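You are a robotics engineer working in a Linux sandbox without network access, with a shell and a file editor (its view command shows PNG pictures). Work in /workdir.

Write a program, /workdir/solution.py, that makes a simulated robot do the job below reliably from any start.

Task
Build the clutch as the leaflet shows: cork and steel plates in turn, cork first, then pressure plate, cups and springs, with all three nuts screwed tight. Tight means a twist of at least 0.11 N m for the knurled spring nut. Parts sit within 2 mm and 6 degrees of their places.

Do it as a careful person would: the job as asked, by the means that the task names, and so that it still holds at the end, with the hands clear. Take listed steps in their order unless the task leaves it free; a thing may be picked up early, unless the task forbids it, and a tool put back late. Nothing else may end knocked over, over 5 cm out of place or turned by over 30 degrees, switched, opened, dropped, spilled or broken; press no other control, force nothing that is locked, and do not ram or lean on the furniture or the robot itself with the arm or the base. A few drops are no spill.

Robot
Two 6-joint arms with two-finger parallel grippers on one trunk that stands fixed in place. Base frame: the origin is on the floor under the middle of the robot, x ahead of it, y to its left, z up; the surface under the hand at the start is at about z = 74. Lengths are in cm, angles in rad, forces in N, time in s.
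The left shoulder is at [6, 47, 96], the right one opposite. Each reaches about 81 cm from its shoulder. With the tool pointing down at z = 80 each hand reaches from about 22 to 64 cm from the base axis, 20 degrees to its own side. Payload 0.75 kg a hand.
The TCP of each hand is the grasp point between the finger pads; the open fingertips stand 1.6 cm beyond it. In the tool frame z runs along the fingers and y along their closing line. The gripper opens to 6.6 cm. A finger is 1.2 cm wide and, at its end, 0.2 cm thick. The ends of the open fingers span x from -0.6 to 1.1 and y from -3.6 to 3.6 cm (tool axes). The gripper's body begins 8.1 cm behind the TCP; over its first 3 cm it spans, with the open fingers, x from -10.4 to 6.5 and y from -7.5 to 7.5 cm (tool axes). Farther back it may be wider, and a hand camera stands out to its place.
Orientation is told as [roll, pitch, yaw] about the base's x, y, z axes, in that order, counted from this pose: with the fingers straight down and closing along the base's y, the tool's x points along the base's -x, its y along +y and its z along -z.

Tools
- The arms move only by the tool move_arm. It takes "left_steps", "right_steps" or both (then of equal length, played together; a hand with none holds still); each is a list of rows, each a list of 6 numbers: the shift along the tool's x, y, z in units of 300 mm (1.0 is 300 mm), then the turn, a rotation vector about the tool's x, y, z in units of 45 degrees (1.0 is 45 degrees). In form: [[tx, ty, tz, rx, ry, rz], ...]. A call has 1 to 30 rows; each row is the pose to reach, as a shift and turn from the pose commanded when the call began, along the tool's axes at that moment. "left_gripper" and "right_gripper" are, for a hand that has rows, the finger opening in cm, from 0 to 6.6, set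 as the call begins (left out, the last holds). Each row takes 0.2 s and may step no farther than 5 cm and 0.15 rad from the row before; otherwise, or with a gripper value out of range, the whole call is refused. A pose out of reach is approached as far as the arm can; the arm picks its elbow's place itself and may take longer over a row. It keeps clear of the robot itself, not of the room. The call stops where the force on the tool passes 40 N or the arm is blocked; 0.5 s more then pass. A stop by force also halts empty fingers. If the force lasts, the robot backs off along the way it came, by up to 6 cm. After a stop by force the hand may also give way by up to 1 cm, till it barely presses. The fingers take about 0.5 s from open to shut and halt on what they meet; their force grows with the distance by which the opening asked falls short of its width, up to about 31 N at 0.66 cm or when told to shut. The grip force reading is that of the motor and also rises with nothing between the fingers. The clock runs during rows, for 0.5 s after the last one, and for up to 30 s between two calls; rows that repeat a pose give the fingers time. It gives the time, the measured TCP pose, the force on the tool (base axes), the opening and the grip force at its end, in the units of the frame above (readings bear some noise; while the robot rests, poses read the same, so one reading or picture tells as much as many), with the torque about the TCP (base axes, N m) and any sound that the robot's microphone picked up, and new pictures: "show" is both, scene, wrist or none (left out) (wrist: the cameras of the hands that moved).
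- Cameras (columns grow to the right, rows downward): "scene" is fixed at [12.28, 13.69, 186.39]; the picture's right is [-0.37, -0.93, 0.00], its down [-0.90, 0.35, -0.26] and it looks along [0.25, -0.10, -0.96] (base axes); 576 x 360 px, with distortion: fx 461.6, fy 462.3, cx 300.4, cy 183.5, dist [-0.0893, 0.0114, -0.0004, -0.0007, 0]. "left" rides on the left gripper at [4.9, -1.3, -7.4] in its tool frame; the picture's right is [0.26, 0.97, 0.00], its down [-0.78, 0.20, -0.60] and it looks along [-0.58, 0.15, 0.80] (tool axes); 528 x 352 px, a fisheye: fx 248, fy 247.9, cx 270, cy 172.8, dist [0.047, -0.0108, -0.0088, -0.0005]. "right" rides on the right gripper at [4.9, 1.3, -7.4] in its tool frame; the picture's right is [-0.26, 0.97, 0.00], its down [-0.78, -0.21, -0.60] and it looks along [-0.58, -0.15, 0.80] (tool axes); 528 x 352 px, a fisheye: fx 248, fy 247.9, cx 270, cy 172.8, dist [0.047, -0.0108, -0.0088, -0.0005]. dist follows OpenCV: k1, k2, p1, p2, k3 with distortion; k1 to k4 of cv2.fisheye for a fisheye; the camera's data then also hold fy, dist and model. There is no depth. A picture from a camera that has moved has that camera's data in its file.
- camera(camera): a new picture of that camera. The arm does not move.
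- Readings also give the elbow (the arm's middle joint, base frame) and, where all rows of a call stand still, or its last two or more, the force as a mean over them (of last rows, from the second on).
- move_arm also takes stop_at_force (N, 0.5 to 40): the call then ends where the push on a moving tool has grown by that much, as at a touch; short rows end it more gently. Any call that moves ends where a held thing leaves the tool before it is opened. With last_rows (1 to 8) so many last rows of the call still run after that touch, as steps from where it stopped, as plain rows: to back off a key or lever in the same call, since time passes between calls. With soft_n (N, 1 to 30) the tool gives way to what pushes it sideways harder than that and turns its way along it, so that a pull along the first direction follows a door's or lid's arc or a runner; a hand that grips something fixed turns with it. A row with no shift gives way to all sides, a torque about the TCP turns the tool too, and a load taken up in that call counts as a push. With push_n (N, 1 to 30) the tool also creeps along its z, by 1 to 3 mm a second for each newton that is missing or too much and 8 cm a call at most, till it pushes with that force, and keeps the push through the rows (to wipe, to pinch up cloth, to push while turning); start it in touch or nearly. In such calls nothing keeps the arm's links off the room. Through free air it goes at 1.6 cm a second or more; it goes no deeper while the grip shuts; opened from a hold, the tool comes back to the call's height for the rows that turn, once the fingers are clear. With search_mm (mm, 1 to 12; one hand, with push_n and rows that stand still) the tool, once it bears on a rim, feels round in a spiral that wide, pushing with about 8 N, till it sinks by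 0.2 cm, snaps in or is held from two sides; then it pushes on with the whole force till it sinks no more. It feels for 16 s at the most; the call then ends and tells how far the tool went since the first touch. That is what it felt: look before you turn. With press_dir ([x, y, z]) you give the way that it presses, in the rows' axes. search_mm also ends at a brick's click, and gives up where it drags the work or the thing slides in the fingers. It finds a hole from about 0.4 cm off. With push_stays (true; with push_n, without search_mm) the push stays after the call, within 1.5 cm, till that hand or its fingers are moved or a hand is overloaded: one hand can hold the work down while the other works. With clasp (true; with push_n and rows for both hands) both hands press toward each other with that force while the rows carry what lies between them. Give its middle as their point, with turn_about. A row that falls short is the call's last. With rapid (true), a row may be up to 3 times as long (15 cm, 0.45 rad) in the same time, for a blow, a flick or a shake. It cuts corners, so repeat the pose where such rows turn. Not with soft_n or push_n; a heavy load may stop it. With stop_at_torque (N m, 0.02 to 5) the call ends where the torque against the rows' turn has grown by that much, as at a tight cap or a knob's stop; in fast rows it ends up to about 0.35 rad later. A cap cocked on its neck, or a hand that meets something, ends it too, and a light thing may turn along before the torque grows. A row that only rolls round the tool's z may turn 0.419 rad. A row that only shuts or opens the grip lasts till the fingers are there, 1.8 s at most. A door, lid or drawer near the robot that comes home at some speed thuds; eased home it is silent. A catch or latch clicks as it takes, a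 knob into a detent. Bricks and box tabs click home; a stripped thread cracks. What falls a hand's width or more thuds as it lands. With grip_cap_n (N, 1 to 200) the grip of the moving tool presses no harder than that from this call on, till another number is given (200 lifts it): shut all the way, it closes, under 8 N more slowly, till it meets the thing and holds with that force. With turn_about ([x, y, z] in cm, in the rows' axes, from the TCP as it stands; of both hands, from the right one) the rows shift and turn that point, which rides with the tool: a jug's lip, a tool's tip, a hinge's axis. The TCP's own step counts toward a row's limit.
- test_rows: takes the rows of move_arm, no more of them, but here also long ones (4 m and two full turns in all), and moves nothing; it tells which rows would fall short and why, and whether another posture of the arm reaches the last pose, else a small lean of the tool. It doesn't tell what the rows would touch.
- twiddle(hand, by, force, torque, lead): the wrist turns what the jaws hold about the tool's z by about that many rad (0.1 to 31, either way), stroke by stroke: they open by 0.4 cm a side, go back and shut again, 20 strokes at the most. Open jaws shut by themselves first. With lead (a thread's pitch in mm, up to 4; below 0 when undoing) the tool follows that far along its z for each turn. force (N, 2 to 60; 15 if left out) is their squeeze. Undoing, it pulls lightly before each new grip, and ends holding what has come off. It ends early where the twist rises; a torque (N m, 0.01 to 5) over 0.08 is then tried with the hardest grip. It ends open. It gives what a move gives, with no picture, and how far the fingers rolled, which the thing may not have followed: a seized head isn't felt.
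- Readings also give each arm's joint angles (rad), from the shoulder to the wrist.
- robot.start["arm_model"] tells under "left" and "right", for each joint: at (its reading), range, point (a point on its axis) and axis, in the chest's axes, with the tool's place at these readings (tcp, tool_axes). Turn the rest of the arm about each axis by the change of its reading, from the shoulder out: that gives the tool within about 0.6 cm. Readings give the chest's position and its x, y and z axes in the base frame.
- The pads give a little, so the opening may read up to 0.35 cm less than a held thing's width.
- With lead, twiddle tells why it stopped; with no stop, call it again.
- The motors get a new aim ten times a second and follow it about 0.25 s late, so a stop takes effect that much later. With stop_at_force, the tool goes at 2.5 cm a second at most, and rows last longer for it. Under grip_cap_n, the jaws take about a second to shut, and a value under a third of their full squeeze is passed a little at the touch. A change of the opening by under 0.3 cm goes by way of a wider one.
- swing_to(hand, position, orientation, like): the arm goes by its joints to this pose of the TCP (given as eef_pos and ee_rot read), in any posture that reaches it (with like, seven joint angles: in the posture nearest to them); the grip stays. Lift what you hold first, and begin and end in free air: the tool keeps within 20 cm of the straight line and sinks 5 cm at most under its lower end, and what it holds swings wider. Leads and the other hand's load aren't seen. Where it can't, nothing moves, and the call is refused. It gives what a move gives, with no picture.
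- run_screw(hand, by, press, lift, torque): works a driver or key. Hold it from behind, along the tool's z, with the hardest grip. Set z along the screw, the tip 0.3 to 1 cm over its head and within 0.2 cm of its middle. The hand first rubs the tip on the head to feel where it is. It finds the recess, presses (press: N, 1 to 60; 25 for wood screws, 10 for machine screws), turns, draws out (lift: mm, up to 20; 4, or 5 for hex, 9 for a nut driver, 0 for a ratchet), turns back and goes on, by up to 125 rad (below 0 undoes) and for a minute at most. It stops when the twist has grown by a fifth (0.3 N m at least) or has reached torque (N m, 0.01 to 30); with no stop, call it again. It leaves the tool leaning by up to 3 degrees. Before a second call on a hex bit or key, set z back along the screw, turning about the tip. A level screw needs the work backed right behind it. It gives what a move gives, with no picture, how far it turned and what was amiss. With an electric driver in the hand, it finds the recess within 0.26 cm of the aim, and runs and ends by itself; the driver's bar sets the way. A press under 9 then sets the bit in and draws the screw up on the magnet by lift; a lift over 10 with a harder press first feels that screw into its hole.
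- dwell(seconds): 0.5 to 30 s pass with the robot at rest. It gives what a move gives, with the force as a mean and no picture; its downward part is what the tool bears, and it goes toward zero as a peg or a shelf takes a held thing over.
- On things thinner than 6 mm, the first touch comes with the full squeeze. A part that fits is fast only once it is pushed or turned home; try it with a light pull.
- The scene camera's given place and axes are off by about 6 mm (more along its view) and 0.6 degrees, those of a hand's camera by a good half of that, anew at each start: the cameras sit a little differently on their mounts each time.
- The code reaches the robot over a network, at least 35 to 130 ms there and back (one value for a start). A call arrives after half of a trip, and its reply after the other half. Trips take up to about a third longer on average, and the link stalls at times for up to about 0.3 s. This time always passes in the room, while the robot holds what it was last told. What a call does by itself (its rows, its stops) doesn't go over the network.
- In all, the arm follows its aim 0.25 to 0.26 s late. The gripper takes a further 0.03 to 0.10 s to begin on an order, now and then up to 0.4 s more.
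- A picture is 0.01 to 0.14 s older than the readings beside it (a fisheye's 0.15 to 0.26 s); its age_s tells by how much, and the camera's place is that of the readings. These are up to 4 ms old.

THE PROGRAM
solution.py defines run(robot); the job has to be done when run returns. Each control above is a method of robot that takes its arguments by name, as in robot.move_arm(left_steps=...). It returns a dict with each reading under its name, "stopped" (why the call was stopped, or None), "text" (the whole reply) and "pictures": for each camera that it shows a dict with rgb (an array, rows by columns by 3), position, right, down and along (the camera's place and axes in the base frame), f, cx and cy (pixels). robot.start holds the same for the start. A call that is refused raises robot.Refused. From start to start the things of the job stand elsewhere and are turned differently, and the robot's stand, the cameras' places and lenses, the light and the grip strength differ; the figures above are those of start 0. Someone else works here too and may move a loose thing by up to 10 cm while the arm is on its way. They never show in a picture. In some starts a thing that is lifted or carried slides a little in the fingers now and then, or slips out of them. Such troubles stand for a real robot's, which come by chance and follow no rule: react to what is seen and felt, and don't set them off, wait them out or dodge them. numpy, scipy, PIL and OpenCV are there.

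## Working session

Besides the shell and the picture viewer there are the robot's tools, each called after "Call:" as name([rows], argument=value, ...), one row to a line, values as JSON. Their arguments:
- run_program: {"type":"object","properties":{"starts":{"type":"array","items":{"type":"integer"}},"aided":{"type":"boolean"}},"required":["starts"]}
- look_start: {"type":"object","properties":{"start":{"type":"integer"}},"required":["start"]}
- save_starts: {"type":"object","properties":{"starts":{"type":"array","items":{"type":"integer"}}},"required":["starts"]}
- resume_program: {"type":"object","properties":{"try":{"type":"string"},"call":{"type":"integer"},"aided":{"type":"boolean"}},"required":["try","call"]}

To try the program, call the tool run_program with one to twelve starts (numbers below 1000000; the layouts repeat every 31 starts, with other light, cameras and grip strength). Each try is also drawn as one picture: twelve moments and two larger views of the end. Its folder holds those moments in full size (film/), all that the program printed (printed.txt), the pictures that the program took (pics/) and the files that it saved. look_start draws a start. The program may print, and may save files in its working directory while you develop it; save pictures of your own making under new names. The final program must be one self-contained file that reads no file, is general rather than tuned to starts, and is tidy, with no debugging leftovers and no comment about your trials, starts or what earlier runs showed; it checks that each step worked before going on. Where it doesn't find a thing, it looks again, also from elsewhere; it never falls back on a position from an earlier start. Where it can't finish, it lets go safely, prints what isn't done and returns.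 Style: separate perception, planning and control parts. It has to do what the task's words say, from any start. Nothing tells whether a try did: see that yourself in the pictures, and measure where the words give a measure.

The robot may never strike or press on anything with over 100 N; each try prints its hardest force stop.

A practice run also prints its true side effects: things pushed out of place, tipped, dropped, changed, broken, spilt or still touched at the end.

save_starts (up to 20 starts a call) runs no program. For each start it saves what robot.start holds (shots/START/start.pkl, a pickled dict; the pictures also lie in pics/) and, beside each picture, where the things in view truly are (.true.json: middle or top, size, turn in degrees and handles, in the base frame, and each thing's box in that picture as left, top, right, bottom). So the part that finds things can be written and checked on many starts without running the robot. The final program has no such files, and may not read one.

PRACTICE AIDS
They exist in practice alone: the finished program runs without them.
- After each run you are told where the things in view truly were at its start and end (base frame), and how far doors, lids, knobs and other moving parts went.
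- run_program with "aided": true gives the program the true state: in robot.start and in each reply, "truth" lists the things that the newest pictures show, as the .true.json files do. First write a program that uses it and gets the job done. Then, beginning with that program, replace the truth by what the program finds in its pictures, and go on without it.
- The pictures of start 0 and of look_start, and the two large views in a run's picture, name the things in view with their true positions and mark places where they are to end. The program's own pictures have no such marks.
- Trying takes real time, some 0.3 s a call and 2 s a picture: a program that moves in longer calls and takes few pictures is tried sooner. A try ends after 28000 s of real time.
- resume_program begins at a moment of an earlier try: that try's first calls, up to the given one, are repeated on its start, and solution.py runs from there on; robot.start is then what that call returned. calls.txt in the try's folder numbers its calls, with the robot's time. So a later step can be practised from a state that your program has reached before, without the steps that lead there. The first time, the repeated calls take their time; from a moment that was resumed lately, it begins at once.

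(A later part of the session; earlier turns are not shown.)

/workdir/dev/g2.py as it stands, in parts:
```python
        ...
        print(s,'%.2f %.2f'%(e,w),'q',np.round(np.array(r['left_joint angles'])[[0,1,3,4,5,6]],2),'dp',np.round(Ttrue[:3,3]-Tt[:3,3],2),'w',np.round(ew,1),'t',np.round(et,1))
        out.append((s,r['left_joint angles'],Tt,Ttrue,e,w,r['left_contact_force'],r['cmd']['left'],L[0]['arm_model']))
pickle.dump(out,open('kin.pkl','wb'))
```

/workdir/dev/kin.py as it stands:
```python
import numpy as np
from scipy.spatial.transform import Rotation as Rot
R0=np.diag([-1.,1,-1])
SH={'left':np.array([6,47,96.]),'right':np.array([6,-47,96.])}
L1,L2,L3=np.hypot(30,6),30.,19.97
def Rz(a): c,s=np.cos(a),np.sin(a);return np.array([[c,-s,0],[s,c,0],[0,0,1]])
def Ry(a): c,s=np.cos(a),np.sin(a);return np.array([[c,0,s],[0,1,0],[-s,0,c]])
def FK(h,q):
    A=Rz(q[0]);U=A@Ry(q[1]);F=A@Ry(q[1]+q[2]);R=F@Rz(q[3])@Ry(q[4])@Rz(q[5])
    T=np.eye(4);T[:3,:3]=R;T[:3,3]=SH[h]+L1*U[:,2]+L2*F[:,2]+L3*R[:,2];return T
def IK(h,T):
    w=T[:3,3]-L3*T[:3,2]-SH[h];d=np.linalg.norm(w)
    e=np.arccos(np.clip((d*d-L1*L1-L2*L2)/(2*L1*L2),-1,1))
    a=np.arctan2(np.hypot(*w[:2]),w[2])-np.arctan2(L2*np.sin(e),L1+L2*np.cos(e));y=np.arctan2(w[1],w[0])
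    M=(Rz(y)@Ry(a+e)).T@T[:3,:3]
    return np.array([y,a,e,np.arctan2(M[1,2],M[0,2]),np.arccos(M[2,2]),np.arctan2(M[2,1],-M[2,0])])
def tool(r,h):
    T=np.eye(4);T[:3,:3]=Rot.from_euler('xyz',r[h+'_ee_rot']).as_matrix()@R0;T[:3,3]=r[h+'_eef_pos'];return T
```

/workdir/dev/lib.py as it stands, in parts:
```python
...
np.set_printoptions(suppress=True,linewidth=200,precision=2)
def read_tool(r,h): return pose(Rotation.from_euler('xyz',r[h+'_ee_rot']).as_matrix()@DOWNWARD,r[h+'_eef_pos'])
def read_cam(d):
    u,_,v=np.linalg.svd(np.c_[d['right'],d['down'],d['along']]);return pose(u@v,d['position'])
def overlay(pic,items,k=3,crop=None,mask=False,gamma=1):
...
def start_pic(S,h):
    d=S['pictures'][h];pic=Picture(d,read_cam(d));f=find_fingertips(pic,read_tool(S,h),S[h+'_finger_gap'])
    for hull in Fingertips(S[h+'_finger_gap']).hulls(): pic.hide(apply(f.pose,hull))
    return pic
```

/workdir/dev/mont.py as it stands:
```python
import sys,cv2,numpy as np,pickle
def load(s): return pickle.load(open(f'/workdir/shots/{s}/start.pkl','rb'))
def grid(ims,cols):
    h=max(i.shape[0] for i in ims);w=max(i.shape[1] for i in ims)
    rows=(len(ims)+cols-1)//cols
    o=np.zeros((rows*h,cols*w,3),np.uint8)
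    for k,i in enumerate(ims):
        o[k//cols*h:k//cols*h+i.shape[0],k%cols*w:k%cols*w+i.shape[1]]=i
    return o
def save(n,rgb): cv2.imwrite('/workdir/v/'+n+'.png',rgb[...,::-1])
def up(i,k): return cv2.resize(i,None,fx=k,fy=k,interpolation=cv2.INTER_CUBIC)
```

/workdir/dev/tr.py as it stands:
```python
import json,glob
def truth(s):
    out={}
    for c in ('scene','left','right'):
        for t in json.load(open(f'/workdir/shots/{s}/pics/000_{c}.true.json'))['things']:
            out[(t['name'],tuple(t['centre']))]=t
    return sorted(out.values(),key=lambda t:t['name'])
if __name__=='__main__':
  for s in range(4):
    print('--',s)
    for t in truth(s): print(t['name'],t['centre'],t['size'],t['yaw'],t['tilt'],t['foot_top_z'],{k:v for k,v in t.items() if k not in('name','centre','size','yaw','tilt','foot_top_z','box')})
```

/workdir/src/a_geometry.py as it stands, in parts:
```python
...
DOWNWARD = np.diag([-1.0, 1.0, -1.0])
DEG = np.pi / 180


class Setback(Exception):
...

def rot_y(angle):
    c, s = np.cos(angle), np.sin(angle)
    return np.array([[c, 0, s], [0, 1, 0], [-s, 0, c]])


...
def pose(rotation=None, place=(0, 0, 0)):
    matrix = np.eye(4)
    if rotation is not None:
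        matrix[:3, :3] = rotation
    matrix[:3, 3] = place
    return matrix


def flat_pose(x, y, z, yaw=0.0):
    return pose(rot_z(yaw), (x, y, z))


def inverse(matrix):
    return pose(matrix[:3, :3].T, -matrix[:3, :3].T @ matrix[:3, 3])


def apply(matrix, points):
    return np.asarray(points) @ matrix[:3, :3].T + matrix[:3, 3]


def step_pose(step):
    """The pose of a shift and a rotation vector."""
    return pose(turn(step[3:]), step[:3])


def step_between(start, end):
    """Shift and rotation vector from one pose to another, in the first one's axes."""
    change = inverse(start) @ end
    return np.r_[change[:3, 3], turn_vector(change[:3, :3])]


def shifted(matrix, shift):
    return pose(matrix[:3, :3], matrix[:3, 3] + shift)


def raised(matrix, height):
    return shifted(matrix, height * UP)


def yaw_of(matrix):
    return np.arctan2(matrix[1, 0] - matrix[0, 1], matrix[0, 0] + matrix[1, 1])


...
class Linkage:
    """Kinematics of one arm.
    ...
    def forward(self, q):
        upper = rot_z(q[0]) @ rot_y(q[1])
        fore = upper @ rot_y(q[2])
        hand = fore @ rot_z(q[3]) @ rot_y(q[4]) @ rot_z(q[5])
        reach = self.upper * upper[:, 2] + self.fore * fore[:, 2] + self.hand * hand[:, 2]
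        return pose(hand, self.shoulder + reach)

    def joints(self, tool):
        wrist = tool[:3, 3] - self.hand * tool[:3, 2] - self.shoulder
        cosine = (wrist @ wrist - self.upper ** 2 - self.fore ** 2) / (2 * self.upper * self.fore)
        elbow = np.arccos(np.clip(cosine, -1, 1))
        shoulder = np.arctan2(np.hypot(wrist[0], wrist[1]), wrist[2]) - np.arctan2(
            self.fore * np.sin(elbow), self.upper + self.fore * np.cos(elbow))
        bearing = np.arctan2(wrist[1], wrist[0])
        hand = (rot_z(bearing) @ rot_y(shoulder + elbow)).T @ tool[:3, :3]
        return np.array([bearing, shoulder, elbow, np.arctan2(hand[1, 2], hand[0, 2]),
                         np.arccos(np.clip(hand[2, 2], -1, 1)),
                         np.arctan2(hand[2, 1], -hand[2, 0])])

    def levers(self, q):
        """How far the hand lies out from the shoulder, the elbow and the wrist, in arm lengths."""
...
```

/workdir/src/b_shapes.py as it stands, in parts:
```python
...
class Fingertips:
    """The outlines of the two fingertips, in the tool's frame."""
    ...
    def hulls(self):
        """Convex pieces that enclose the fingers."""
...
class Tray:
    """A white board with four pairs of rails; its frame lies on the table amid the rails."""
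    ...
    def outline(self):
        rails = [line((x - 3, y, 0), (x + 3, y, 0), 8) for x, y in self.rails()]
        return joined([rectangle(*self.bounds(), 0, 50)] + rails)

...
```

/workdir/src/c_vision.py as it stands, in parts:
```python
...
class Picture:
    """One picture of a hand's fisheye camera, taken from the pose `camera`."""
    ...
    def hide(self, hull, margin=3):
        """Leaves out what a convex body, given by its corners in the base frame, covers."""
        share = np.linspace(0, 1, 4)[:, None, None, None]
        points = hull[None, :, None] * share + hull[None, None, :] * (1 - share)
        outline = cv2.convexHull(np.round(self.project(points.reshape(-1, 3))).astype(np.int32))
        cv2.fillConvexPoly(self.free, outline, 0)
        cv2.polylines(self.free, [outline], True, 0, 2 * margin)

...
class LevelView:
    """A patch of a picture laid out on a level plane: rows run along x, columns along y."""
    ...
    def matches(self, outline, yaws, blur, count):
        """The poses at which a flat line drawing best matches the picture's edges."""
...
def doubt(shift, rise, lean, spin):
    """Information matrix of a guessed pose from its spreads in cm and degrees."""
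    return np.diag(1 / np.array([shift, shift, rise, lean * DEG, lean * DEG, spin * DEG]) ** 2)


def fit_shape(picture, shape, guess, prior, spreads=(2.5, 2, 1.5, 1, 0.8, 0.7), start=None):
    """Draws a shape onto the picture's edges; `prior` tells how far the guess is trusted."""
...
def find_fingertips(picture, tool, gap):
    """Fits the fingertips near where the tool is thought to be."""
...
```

View /workdir/v/a.png

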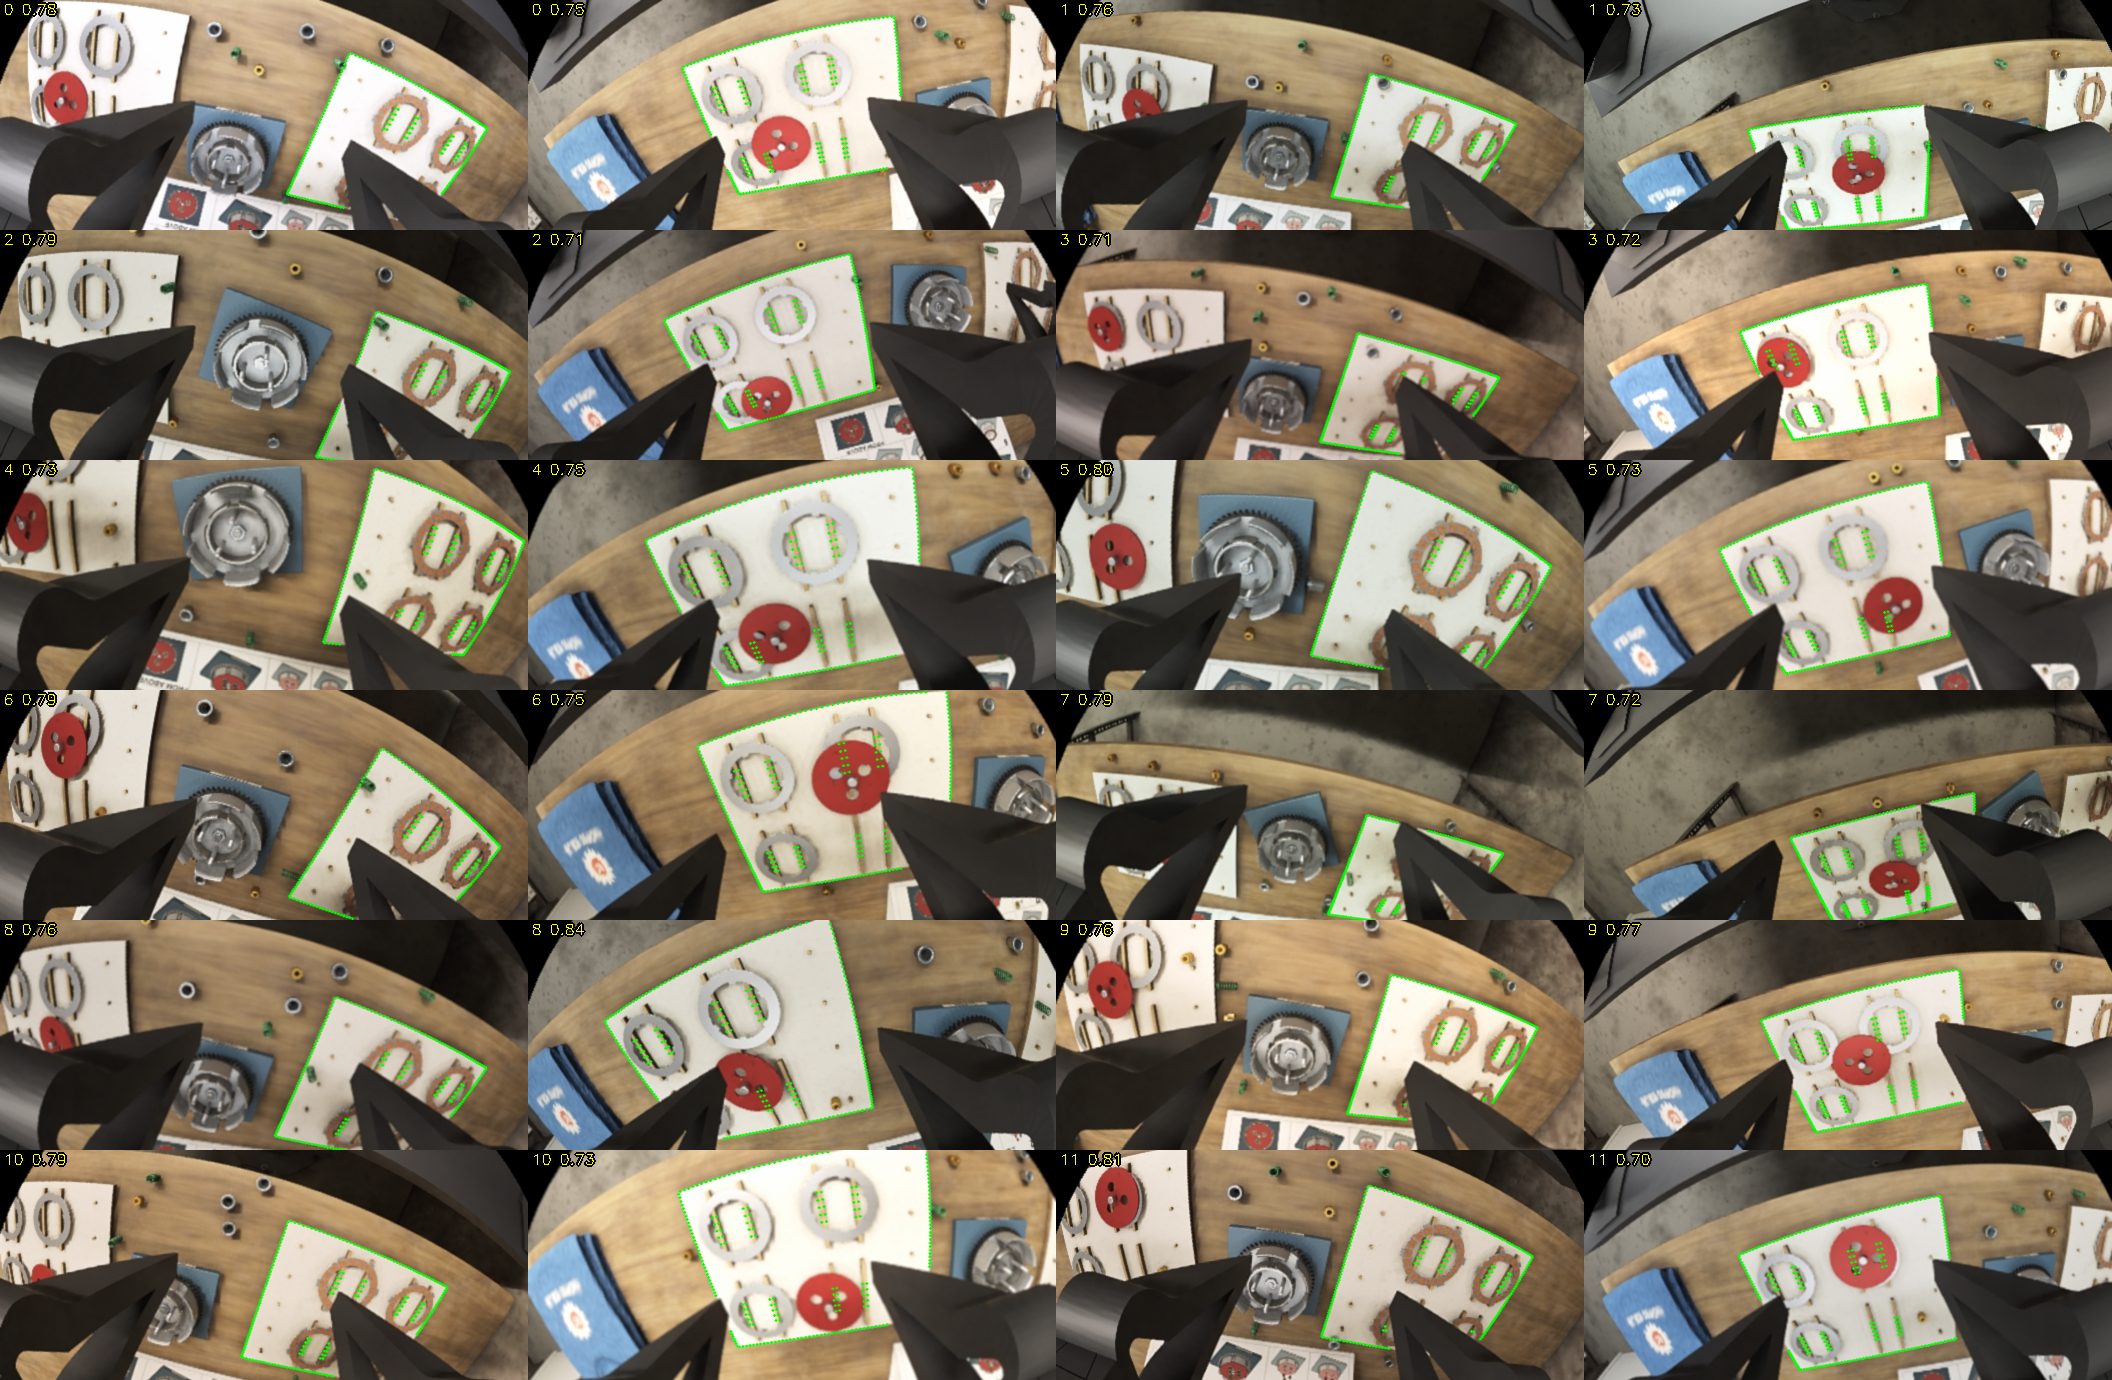

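```bash
cd /workdir; python3 - <<'E'
s=open('src/a_geometry.py').read()
s=s.replace('''    def joints(self, tool):
''','''    def axes(self, q):
        """The direction of each joint's axis and a point on it."""
        turns, frame = [], np.eye(3)
        for angle, about in zip(q, (rot_z, rot_y, rot_y, rot_z, rot_y, rot_z)):
            frame = frame @ about(angle)
            turns.append(frame)
        elbow = self.shoulder + self.upper * turns[1][:, 2]
        wrist = elbow + self.fore * turns[2][:, 2]
        return (np.array([frame[:, k] for frame, k in zip(turns, (2, 1, 1, 2, 1, 2))]),
                np.array([self.shoulder, self.shoulder, elbow, wrist, wrist, wrist]))

    def joints(self, tool):
''')
s=s.replace('''DEG = np.pi / 180
''','''DEG = np.pi / 180
SIDES = {"left": 1, "right": -1}
''')
s=s.replace('''def rot_y(angle):''','''def rot_x(angle):
    c, s = np.cos(angle), np.sin(angle)
    return np.array([[1, 0, 0], [0, c, -s], [0, s, c]])


def rot_y(angle):''')
s=s.replace('''def shifted(matrix, shift):''','''def blend(start, end, share):
    return start @ step_pose(share * step_between(start, end))


def shifted(matrix, shift):''')
open('src/a_geometry.py','w').write(s)
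E
cat > src/d_calibration.py <<'E'
# --------------------------------------------------------------------------
# Perception: how far the hands and their cameras truly are from the readings
# --------------------------------------------------------------------------

Sighting = namedtuple("Sighting", "hand joints landmark view covariance")
Shot = namedtuple("Shot", "hand joints gap data")


class Thing:
    """Something in the room: its shape and where it was last seen."""

    def __init__(self, shape, place):
        self.shape, self.pose = shape, place


def read_tool(reply, hand):
    rotation = Rotation.from_euler("xyz", reply[hand + "_ee_rot"]).as_matrix()
    return pose(rotation @ DOWNWARD, reply[hand + "_eef_pos"])


def read_camera(data):
    rotation = Rotation.from_matrix(np.c_[data["right"], data["down"], data["along"]])
    return pose(rotation.as_matrix(), data["position"])


def swings(axes, points, frame):
    """The steps of a frame, in its own axes, for turns about some axes through points."""
    return np.c_[np.cross(axes, frame[:3, 3] - points) @ frame[:3, :3], axes @ frame[:3, :3]].T


class Calibration:
    """Fits each arm's errors to its sightings of landmarks that stand on the table.

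    An arm has six joint offsets, three sags under its weight and six errors of its camera's mount.
    """

    SAGGING = [1, 2, 4]
    SPREADS = np.r_[[3 * DEG] * 6, [0.5 * DEG] * 3, [0.3] * 3, [0.35 * DEG] * 3]
    JOINT_NOISE = 0.0015
    MOST_SIGHTINGS = 90

    def __init__(self, start):
        self.linkage, self.mount, self.errors, self.prior = {}, {}, {}, {}
        self.sightings = []
        for hand, side in SIDES.items():
            self.linkage[hand] = linkage = Linkage(start["arm_model"][hand], np.array(start["chest position"]))
            self.mount[hand] = inverse(read_tool(start, hand)) @ read_camera(start["pictures"][hand])
            self.errors[hand] = np.zeros(15)
            information = np.diag(self.SPREADS ** -2)
            usual = pose(DOWNWARD, (42, 25 * side, 85))
            tip = swings(*linkage.axes(linkage.joints(usual)), usual)[:3] / 0.7
            information[:6, :6] += tip.T @ tip
            self.prior[hand] = information, np.zeros(15)

    def offsets(self, hand, joints):
        offsets = self.errors[hand][:6].copy()
        offsets[self.SAGGING] += self.errors[hand][6:9] * self.linkage[hand].levers(joints)
        return offsets

    def tool(self, hand, joints):
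        """The true pose of a tool at these joint readings."""
        return self.linkage[hand].forward(joints + self.offsets(hand, joints))

    def lens(self, hand):
        """The camera's pose in its tool's frame."""
        return self.mount[hand] @ step_pose(self.errors[hand][9:])

    def joints(self, hand, tool):
        """The joint readings at which a tool truly has this pose."""
        true = self.linkage[hand].joints(tool)
        return true - self.offsets(hand, true - self.offsets(hand, true))

    def picture(self, shot):
        """A shot as a picture at its true pose, with the fingers masked out."""
        tool = self.tool(shot.hand, shot.joints)
        picture = Picture(shot.data, tool @ self.lens(shot.hand))
        for hull in Fingertips(shot.gap).hulls():
            picture.hide(apply(tool, hull))
        return picture

    def learn_mount(self, shot):
        """Finds how the camera sits from the fingertips in its picture."""
        mount = self.mount[shot.hand]
        fit = find_fingertips(Picture(shot.data, mount), np.eye(4), shot.gap)
        if fit.support < 0.5:
            return False
        errors = step_between(mount, inverse(fit.pose) @ mount)
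        answer = self.mount_answer(mount, np.eye(4))
        information = answer.T @ fit.information @ answer + np.diag(self.SPREADS[9:] ** -2)
        self.errors[shot.hand][9:] = self.prior[shot.hand][1][9:] = errors
        self.prior[shot.hand][0][9:, 9:] = information
        return True

    @staticmethod
    def mount_answer(camera, seen):
        axes = camera[:3, :3].T
        return np.c_[np.r_[(axes @ seen[:3, :3]).T, np.zeros((3, 3))], swings(axes, camera[:3, 3], seen)]

    def note(self, shot, picture, landmark, fit):
        covariance = np.linalg.inv(fit.information + doubt(5, 5, 10, 10))
        view = inverse(picture.camera) @ fit.pose
        self.sightings.append(Sighting(shot.hand, shot.joints, landmark, view, covariance))
        if len(self.sightings) > self.MOST_SIGHTINGS:
            self.sightings.pop(self.most_redundant())

    def most_redundant(self):
        joints = np.array([sighting.joints for sighting in self.sightings])
        same = np.array([[a.landmark is b.landmark and a.hand == b.hand for a in self.sightings]
                         for b in self.sightings])
        distance = np.linalg.norm(joints[:, None] - joints[None], axis=2)
        return int(np.argmin(np.where(np.triu(same, 1), distance, np.inf).min(axis=1)))

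    def linearised(self, sighting):
        """A sighting's miss, its weight, and how it answers the arm's errors and the landmark's place."""
        hand, joints, linkage = sighting.hand, sighting.joints, self.linkage[sighting.hand]
        true = joints + self.offsets(hand, joints)
        camera = linkage.forward(true) @ self.lens(hand)
        seen = camera @ sighting.view
        by_joints = swings(*linkage.axes(true), seen)
        by_arm = np.c_[by_joints, by_joints[:, self.SAGGING] * linkage.levers(joints),
                       self.mount_answer(camera, seen)]
        by_landmark = -np.eye(6)[:, [0, 1, 5]]
        weight = np.linalg.inv(sighting.covariance + self.JOINT_NOISE ** 2 * by_joints @ by_joints.T
                               + np.linalg.inv(doubt(0.03, 0.04, 0.08, 0.08)))
        return step_between(seen, sighting.landmark.pose), weight, np.c_[by_arm, by_landmark]

    def solve(self, rounds=2):
        landmarks = list({id(sighting.landmark): sighting.landmark for sighting in self.sightings}.values())
        first = {hand: 15 * k for k, hand in enumerate(SIDES)}
        size = 30 + 3 * len(landmarks)
        for remaining in reversed(range(rounds)):
            information, pull = 1e-6 * np.eye(size), np.zeros(size)
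            for hand, (prior, mean) in self.prior.items():
                span = slice(first[hand], first[hand] + 15)
                information[span, span] += prior
                pull[span] += prior @ (mean - self.errors[hand])
            for sighting in self.sightings:
                miss, weight, answer = self.linearised(sighting)
                weight = weight / (1 + miss @ weight @ miss / (20 * 3 ** remaining))
                columns = np.r_[first[sighting.hand] + np.arange(15),
                                30 + 3 * landmarks.index(sighting.landmark) + np.arange(3)]
                information[np.ix_(columns, columns)] += answer.T @ weight @ answer
                pull[columns] += answer.T @ weight @ miss
            step = np.linalg.solve(information, pull)
            for hand in SIDES:
                self.errors[hand] += step[first[hand]:first[hand] + 15]
            for landmark, (x, y, yaw) in zip(landmarks, step[30:].reshape(-1, 3)):
                landmark.pose = landmark.pose @ flat_pose(x, y, 0, yaw)


E
cat > src/k_arm.py <<'E'
# --------------------------------------------------------------------------
# Control: one arm
# --------------------------------------------------------------------------

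class Arm:
    """Moves one hand to true poses.

    A joint follows its aim only once that lies beyond the joint's friction (PLAY) and its
    sag, so the aims are led by that much; `slack` is where each aim lies within the play.
    """

    PLAY = np.array([4.5, 13, 7, 2, 2, 5]) * 1e-3
    SAG = np.array([-0.024, -0.02, 0.0])
    ROW_SHIFT, ROW_TURN, MOST_ROWS = 4.0, 0.13, 30

    def __init__(self, robot, hand, calibration):
        self.robot, self.hand, self.calibration = robot, hand, calibration
        self.linkage = calibration.linkage[hand]
        self.slack = np.zeros(6)
        self.read(robot.start)

    def read(self, reply):
        self.joints = self.linkage.joints(read_tool(reply, self.hand))
        self.gap = reply[self.hand + "_finger_gap"]
        self.force = np.array(reply[self.hand + "_contact_force"])
        self.reply = reply

    def tool(self):
        return self.calibration.tool(self.hand, self.joints)

    def joints_for(self, tool):
        return self.calibration.joints(self.hand, tool)

    def aim(self, joints, slack):
        aim = joints + slack
        aim[Calibration.SAGGING] += self.SAG * self.linkage.levers(joints)
        return aim

    def follow(self, path, gap=None, rest=0, **options):
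        """Passes through joint readings, one a row, and stays at the last for `rest` more rows."""
        while len(path) + rest > self.MOST_ROWS:
            part = self.MOST_ROWS - rest - 2
            self.follow(path[:part], gap, **{**options, "show": "none"})
            path, gap = path[part:], None
        start = self.linkage.forward(self.aim(self.joints, self.slack))
        slack, before, rows = self.slack, self.joints, []
        for joints in path:
            moving = np.abs(joints - before) > 4e-4
            slack = np.where(moving, self.PLAY * np.sign(joints - before), slack)
            before = np.where(moving, joints, before)
            step = step_between(start, self.linkage.forward(self.aim(before, slack)))
            rows.append(list(np.r_[step[:3] / 30, step[3:] / (np.pi / 4)]))
        if gap is not None:
            options[self.hand + "_gripper"] = float(np.clip(gap, 0, 6.6))
        self.read(self.robot.move_arm(**{self.hand + "_steps": rows + rows[-1:] * rest}, **options))
        self.slack = np.clip(slack + before - self.joints, -self.PLAY, self.PLAY)
        return self.reply["stopped"] is None

    def rows_for(self, start, end, stride):
        step = step_between(start, end)
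        return 1 + int(max(np.linalg.norm(step[:3]) / stride, np.linalg.norm(step[3:]) / self.ROW_TURN))

    def glide(self, tool, stride=2.0, **options):
        """Goes straight to a pose."""
        start = self.tool()
        count = self.rows_for(start, tool, stride)
        return self.follow([self.joints_for(blend(start, tool, (k + 1) / count)) for k in range(count)], **options)

    def travel(self, waypoints, **options):
        """Goes through joint readings, easing in and out."""
        corners = np.array([self.joints] + list(waypoints))
        fine = np.concatenate([np.linspace(a, b, 20, endpoint=False) for a, b in zip(corners, corners[1:])]
                              + [corners[-1:]])
        tools = [self.linkage.forward(joints) for joints in fine]
        steps = np.array([step_between(a, b) for a, b in zip(tools, tools[1:])])
        costs = np.maximum(np.linalg.norm(steps[:, :3], axis=1) / self.ROW_SHIFT,
                           np.linalg.norm(steps[:, 3:], axis=1) / self.ROW_TURN) + 1e-9
        progress = np.r_[0, np.cumsum(costs)]
        count = int(progress[-1] + 3)
        pace = np.minimum(np.minimum(np.arange(count), np.arange(count)[::-1]) * 0.35 + 0.3, 1.0)
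        marks = np.cumsum(pace) / pace.sum() * progress[-1]
        return self.follow(np.array([np.interp(marks, progress, column) for column in fine.T]).T, **options)

    def settle(self, tool, within=0.06, tries=6):
        """Corrects the hand's place till the readings put it at a pose."""
        for _ in range(tries):
            miss = self.tool()[:3, 3] - tool[:3, 3]
            if np.hypot(miss[0], miss[1]) < within and abs(miss[2]) < 2 * within:
                return True
            self.follow([self.joints_for(tool)])
        return False

    def grip(self, gap, **options):
        self.follow([self.joints], gap, rest=2, **options)

    def shot(self):
        """The picture of the last reply."""
        return Shot(self.hand, self.joints, self.gap, self.reply["pictures"][self.hand])


E
cat > dev/harness.py <<'E'


# ---- development harness ----
import pickle, time, os, sys
np.set_printoptions(suppress=True, linewidth=200, precision=2)
class Logged:
    def __init__(s, robot):
        s.r = robot; s.Refused = robot.Refused; s.start = robot.start; s.n = 0
        s.f = open('log.pkl', 'wb'); pickle.dump(('start', {}, robot.start), s.f); s.f.flush()
    def __getattr__(s, name):
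        def call(**kw):
            s.n += 1
            try: r = getattr(s.r, name)(**kw)
            except s.Refused as e:
                pickle.dump((name, kw, str(e)), s.f); s.f.flush(); raise
            pickle.dump((name, kw, r), s.f); s.f.flush(); s.last = r
            return r
        return call
_notes = open('notes.txt', 'w', buffering=1)
def note(*a): print(*a, file=_notes)
E
cat > build.sh <<'E'
#!/bin/bash
# build.sh            -> final solution.py ;  build.sh exp.py -> solution.py with harness + experiment
cd /workdir
if [ -z "$1" ]; then cat src/*.py > solution.py; else (echo "import os;os.environ['OPENBLAS_NUM_THREADS']='1'"; cat src/*.py dev/harness.py "$@") > solution.py; fi
python3 -m py_compile solution.py && wc -l solution.py
E
chmod +x build.sh; mkdir -p exp
cat >> dev/lib.py <<'E'
def read_log(path):
    L=[]
    with open(glob.glob('/workdir/runs/%s/log.pkl'%path)[0],'rb') as f:
        while True:
            try: L.append(pickle.load(f))
            except EOFError: return L
E
sed -i '/^def read_tool/d' dev/lib.py
cat > dev/t4.py <<'E'
from lib import *
from tr import truth
import time
# calibrate offline from the earlier logs
for s in (2,6,11,22):
    L=pickle.load(open(f'../runs/005_start{s}/log.pkl','rb'));S=load(s)
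    cal=Calibration(L[0] if 'arm_model' in L[0] else S)
    def shot(r,h): return Shot(h,cal.linkage[h].joints(read_tool(r,h)),r[h+'_finger_gap'],r['pictures'][h])
    tr={}
    for h,side in SIDES.items():
        print(cal.learn_mount(shot(S,h)),cal.errors[h][9:])
        for k,r in enumerate([S]+L[1:17]):
            sh=shot(r,h);pic=cal.picture(sh)
            if h not in tr:
                T=Tray(side);M=LevelView(pic,np.array([48,10+32*side,75.4]),45,.4).matches(T.outline(),np.radians(np.arange(-16,17,4)),.7,1)
                f=fit_shape(pic,T,raised(M[0][1],-1.4),doubt(2,2,4,3),(8,6,5,4,3,2,1.5,1,.8));tr[h]=Thing(T,flat_pose(*f.pose[:2,3],74,yaw_of(f.pose)))
            else:
                f=fit_shape(pic,tr[h].shape,tr[h].pose,doubt(2,2,4,3),(8,6,5,4,3,2,1.5,1,.8))
            d=step_between(tr[h].pose,f.pose)
            print('%.2f/%.2f/%.1f'%(f.support,np.linalg.norm(d[:3]),np.linalg.norm(d[3:])/DEG),end=' ')
            if f.support>.55: cal.note(sh,pic,tr[h],f);t=time.time();cal.solve(5 if k<3 else 2);t=time.time()-t
        print('\n',cal.errors[h][:9]/DEG,tr[h].pose[:2,3],t)
    print(np.array([m@w@m for m,w,_ in map(cal.linearised,cal.sightings)]).round(0))
E
cd dev; python3 t4.py
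```

```text
True [-0.12  0.4  -0.15 -0.    0.    0.  ]
0.79/2.19/4.0 0.86/1.68/0.9 0.85/0.06/0.1 0.85/0.04/0.3 0.81/0.04/0.3 0.83/0.06/0.3 0.86/0.06/0.0 0.86/0.05/0.1 0.88/0.04/0.1 0.86/0.03/0.1 0.83/0.10/0.1 0.87/0.06/0.1 0.86/0.05/0.1 0.87/0.06/0.1 0.83/0.11/0.3 0.88/0.03/0.1 0.84/0.07/0.1 
 [ 1.61 -0.37  0.42 -4.43 -0.22  2.9   0.06 -0.01 -0.02] [45.56 42.24] 0.04593205451965332
True [ 0.32  0.29  0.55 -0.    0.   -0.  ]
0.71/0.20/4.9 0.70/0.65/0.4 0.71/0.06/0.2 0.74/0.05/0.1 0.78/0.05/0.1 0.74/0.14/0.2 0.81/0.05/0.1 0.74/0.11/0.2 0.55/0.46/2.5 0.74/0.07/0.1 0.68/0.03/0.1 0.70/0.13/0.7 0.74/0.04/0.3 0.78/0.08/0.3 0.80/0.05/0.1 0.73/0.05/0.1 0.79/0.03/0.2 
 [-0.47 -0.51  0.48  1.3  -4.6   2.03  0.21 -0.17  0.09] [ 46.18 -23.68] 0.0858616828918457
[2. 0. 0. 1. 1. 1. 0. 1. 0. 0. 1. 1. 0. 1. 1. 0. 0. 1. 0. 1. 0. 0. 2. 1. 1. 1. 0. 4. 1. 1. 0. 1. 1.]
True [-0.13 -0.31  0.23  0.    0.   -0.  ]
0.79/1.36/2.7 0.70/1.28/0.4 0.83/0.05/0.2 0.87/0.14/0.4 0.83/0.04/0.3 0.84/0.07/0.2 0.86/0.11/0.1 0.57/0.40/3.2 0.86/0.13/0.1 0.86/0.03/0.1 0.83/0.03/0.2 0.85/0.10/0.1 0.87/0.03/0.1 0.87/0.05/0.2 0.80/0.07/0.2 0.88/0.09/0.0 0.85/0.05/0.1 
 [ 1.18 -0.29  0.21 -2.69 -0.16 -2.11  0.22 -0.13  0.02] [44.63 53.32] 0.044135093688964844
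True [-0.05 -0.09  0.56  0.   -0.    0.01]
0.75/0.13/2.6 0.76/0.17/0.2 0.78/0.11/0.1 0.78/0.09/0.1 0.82/0.04/0.1 0.81/0.12/0.2 0.78/0.11/0.3 0.86/0.07/0.2 0.80/0.41/2.5 0.84/0.11/0.1 0.59/1.23/7.7 0.81/0.10/0.2 0.87/0.10/0.3 0.80/0.07/0.3 0.79/0.11/0.3 0.77/0.07/0.2 0.76/0.07/0.1 
 [ 0.84 -0.68  0.9  -2.25  0.36 -0.26  0.24  0.08  0.09] [ 43.33 -13.04] 0.09360241889953613
[  4.   0.   1.   0.   1.   1.   1. 127.   1.   0.   1.   1.   0.   1.   1.   1.   0.   3.   0.   0.   1.   0.   1.   1.   1.  27.   2. 643.   1.   1.   2.   2.   1.   1.]
True [ 0.26  0.24 -0.79  0.    0.   -0.  ]
0.81/0.50/2.4 0.85/1.10/0.5 0.84/0.02/0.1 0.86/0.02/0.0 0.82/0.03/0.1 0.82/0.07/0.1 0.83/0.05/0.2 0.84/0.06/0.1 0.85/0.06/0.2 0.84/0.03/0.1 0.81/0.09/0.2 0.86/0.07/0.1 0.75/0.99/2.6 0.86/0.05/0.1 0.75/0.05/0.2 0.87/0.07/0.2 0.68/1.22/3.0 
 [-0.57 -0.28  0.23  1.33 -1.73  2.22 -0.   -0.03  0.01] [45.66 48.9 ] 0.045639991760253906
True [-0.16 -0.09 -0.23  0.    0.   -0.  ]
0.70/0.08/1.6 0.75/1.35/0.8 0.76/0.11/0.3 0.80/0.05/0.2 0.83/0.02/0.3 0.81/0.11/0.3 0.77/0.06/0.3 0.86/0.03/0.3 0.66/1.16/5.4 0.85/0.09/0.1 0.70/0.07/0.2 0.81/0.10/0.4 0.87/0.04/0.3 0.78/0.08/0.3 0.78/0.01/0.2 0.76/0.06/0.3 0.77/0.07/0.1 
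 [-0.21 -0.35  0.16  0.73  1.41 -2.89  0.09  0.02  0.02] [ 43.28 -13.98] 0.06070685386657715
[ 1.  0.  0.  0.  0.  1.  0.  1.  1.  0.  1.  0. 90.  0.  1.  1. 91.  3.  0.  2.  1.  2.  1.  2.  1. 87.  1.  1.  2.  1.  1.  1.  1.  0.]
True [ 0.11 -0.21  0.17  0.    0.   -0.  ]
0.77/3.79/8.4 0.44/1.22/1.0 0.43/1.00/1.1 0.49/2.23/7.4 0.58/1.20/0.7 0.67/1.12/3.8 0.84/1.25/0.5 0.83/1.21/0.6 0.87/0.45/0.8 0.86/0.23/0.3 0.84/0.16/0.4 0.87/0.18/0.3 0.83/0.14/0.4 0.85/0.12/0.4 0.80/0.11/0.5 0.89/0.16/0.1 0.87/0.17/0.2 
 [-2.8  -0.33  0.23  7.36  3.5  -5.36  0.07  0.13 -0.06] [48.25 45.71] 0.03918600082397461
True [-0.25 -0.08  0.4  -0.   -0.   -0.01]
0.74/0.03/1.2 0.82/0.09/0.3 0.78/0.07/0.2 0.79/0.07/0.2 0.79/0.02/0.2 0.80/0.12/0.2 0.82/0.14/0.2 0.84/0.10/0.3 0.81/0.29/1.8 0.85/0.25/0.4 0.54/1.15/1.8 0.80/0.01/0.2 0.87/0.06/0.1 0.83/0.02/0.3 0.79/0.09/0.1 0.81/0.05/0.2 0.82/0.03/0.1 
 [ 0.43 -0.73  0.65 -0.97  0.19 -0.39  0.33  0.07  0.11] [ 45.12 -17.99] 0.07454133033752441
[ 14. 303.  84.   3.   4.   1.   1.   4.   2.   2.   3.   4.   2.   3.   1.   0.   1.   0.   0.   1.   2.   1.  40.   7.   1.   1.   1.   1.   2.   0.]
```

```bash
cd /workdir/dev; cat > t5.py <<'E'
from lib import *
from tr import truth
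save('a',grid([up(load(s)['pictures']['scene']['rgb'],1.5) for s in (0,1,3,4,7,9,12,20,22)],3))
d=load(0)['pictures']['scene'];C=read_cam(d)
def ray(u):
    p=cv2.undistortPoints(np.array([[u]],float),np.array([[d['f'],0,d['cx']],[0,d['fy'],d['cy']],[0,0,1]]),np.array(d['dist']))[0,0]
    return C[:3,:3]@np.r_[p,1]
for u in ((93,62),(277,0),(302,122),(130,178)):
    r=ray(u);print(u,[ (C[:3,3]+r*(z-C[2,3])/r[2]).round(1) for z in (74,90,95,100)])
E
python3 t5.py
```

```text
(93, 62) [array([94.9, 43.4, 74. ]), array([83.1, 39.2, 90. ]), array([79.4, 37.8, 95. ]), array([ 75.8,  36.5, 100. ])]
(277, 0) [array([ 94.4, -11.4,  74. ]), array([82.7, -7.8, 90. ]), array([79. , -6.7, 95. ]), array([ 75.4,  -5.6, 100. ])]
(302, 122) [array([56.4, -4.1, 74. ]), array([50.1, -1.6, 90. ]), array([48.2, -0.8, 95. ]), array([ 46.2,  -0. , 100. ])]
(130, 178) [array([58.3, 42.5, 74. ]), array([51.8, 38.4, 90. ]), array([49.7, 37.1, 95. ]), array([ 47.7,  35.8, 100. ])]
```

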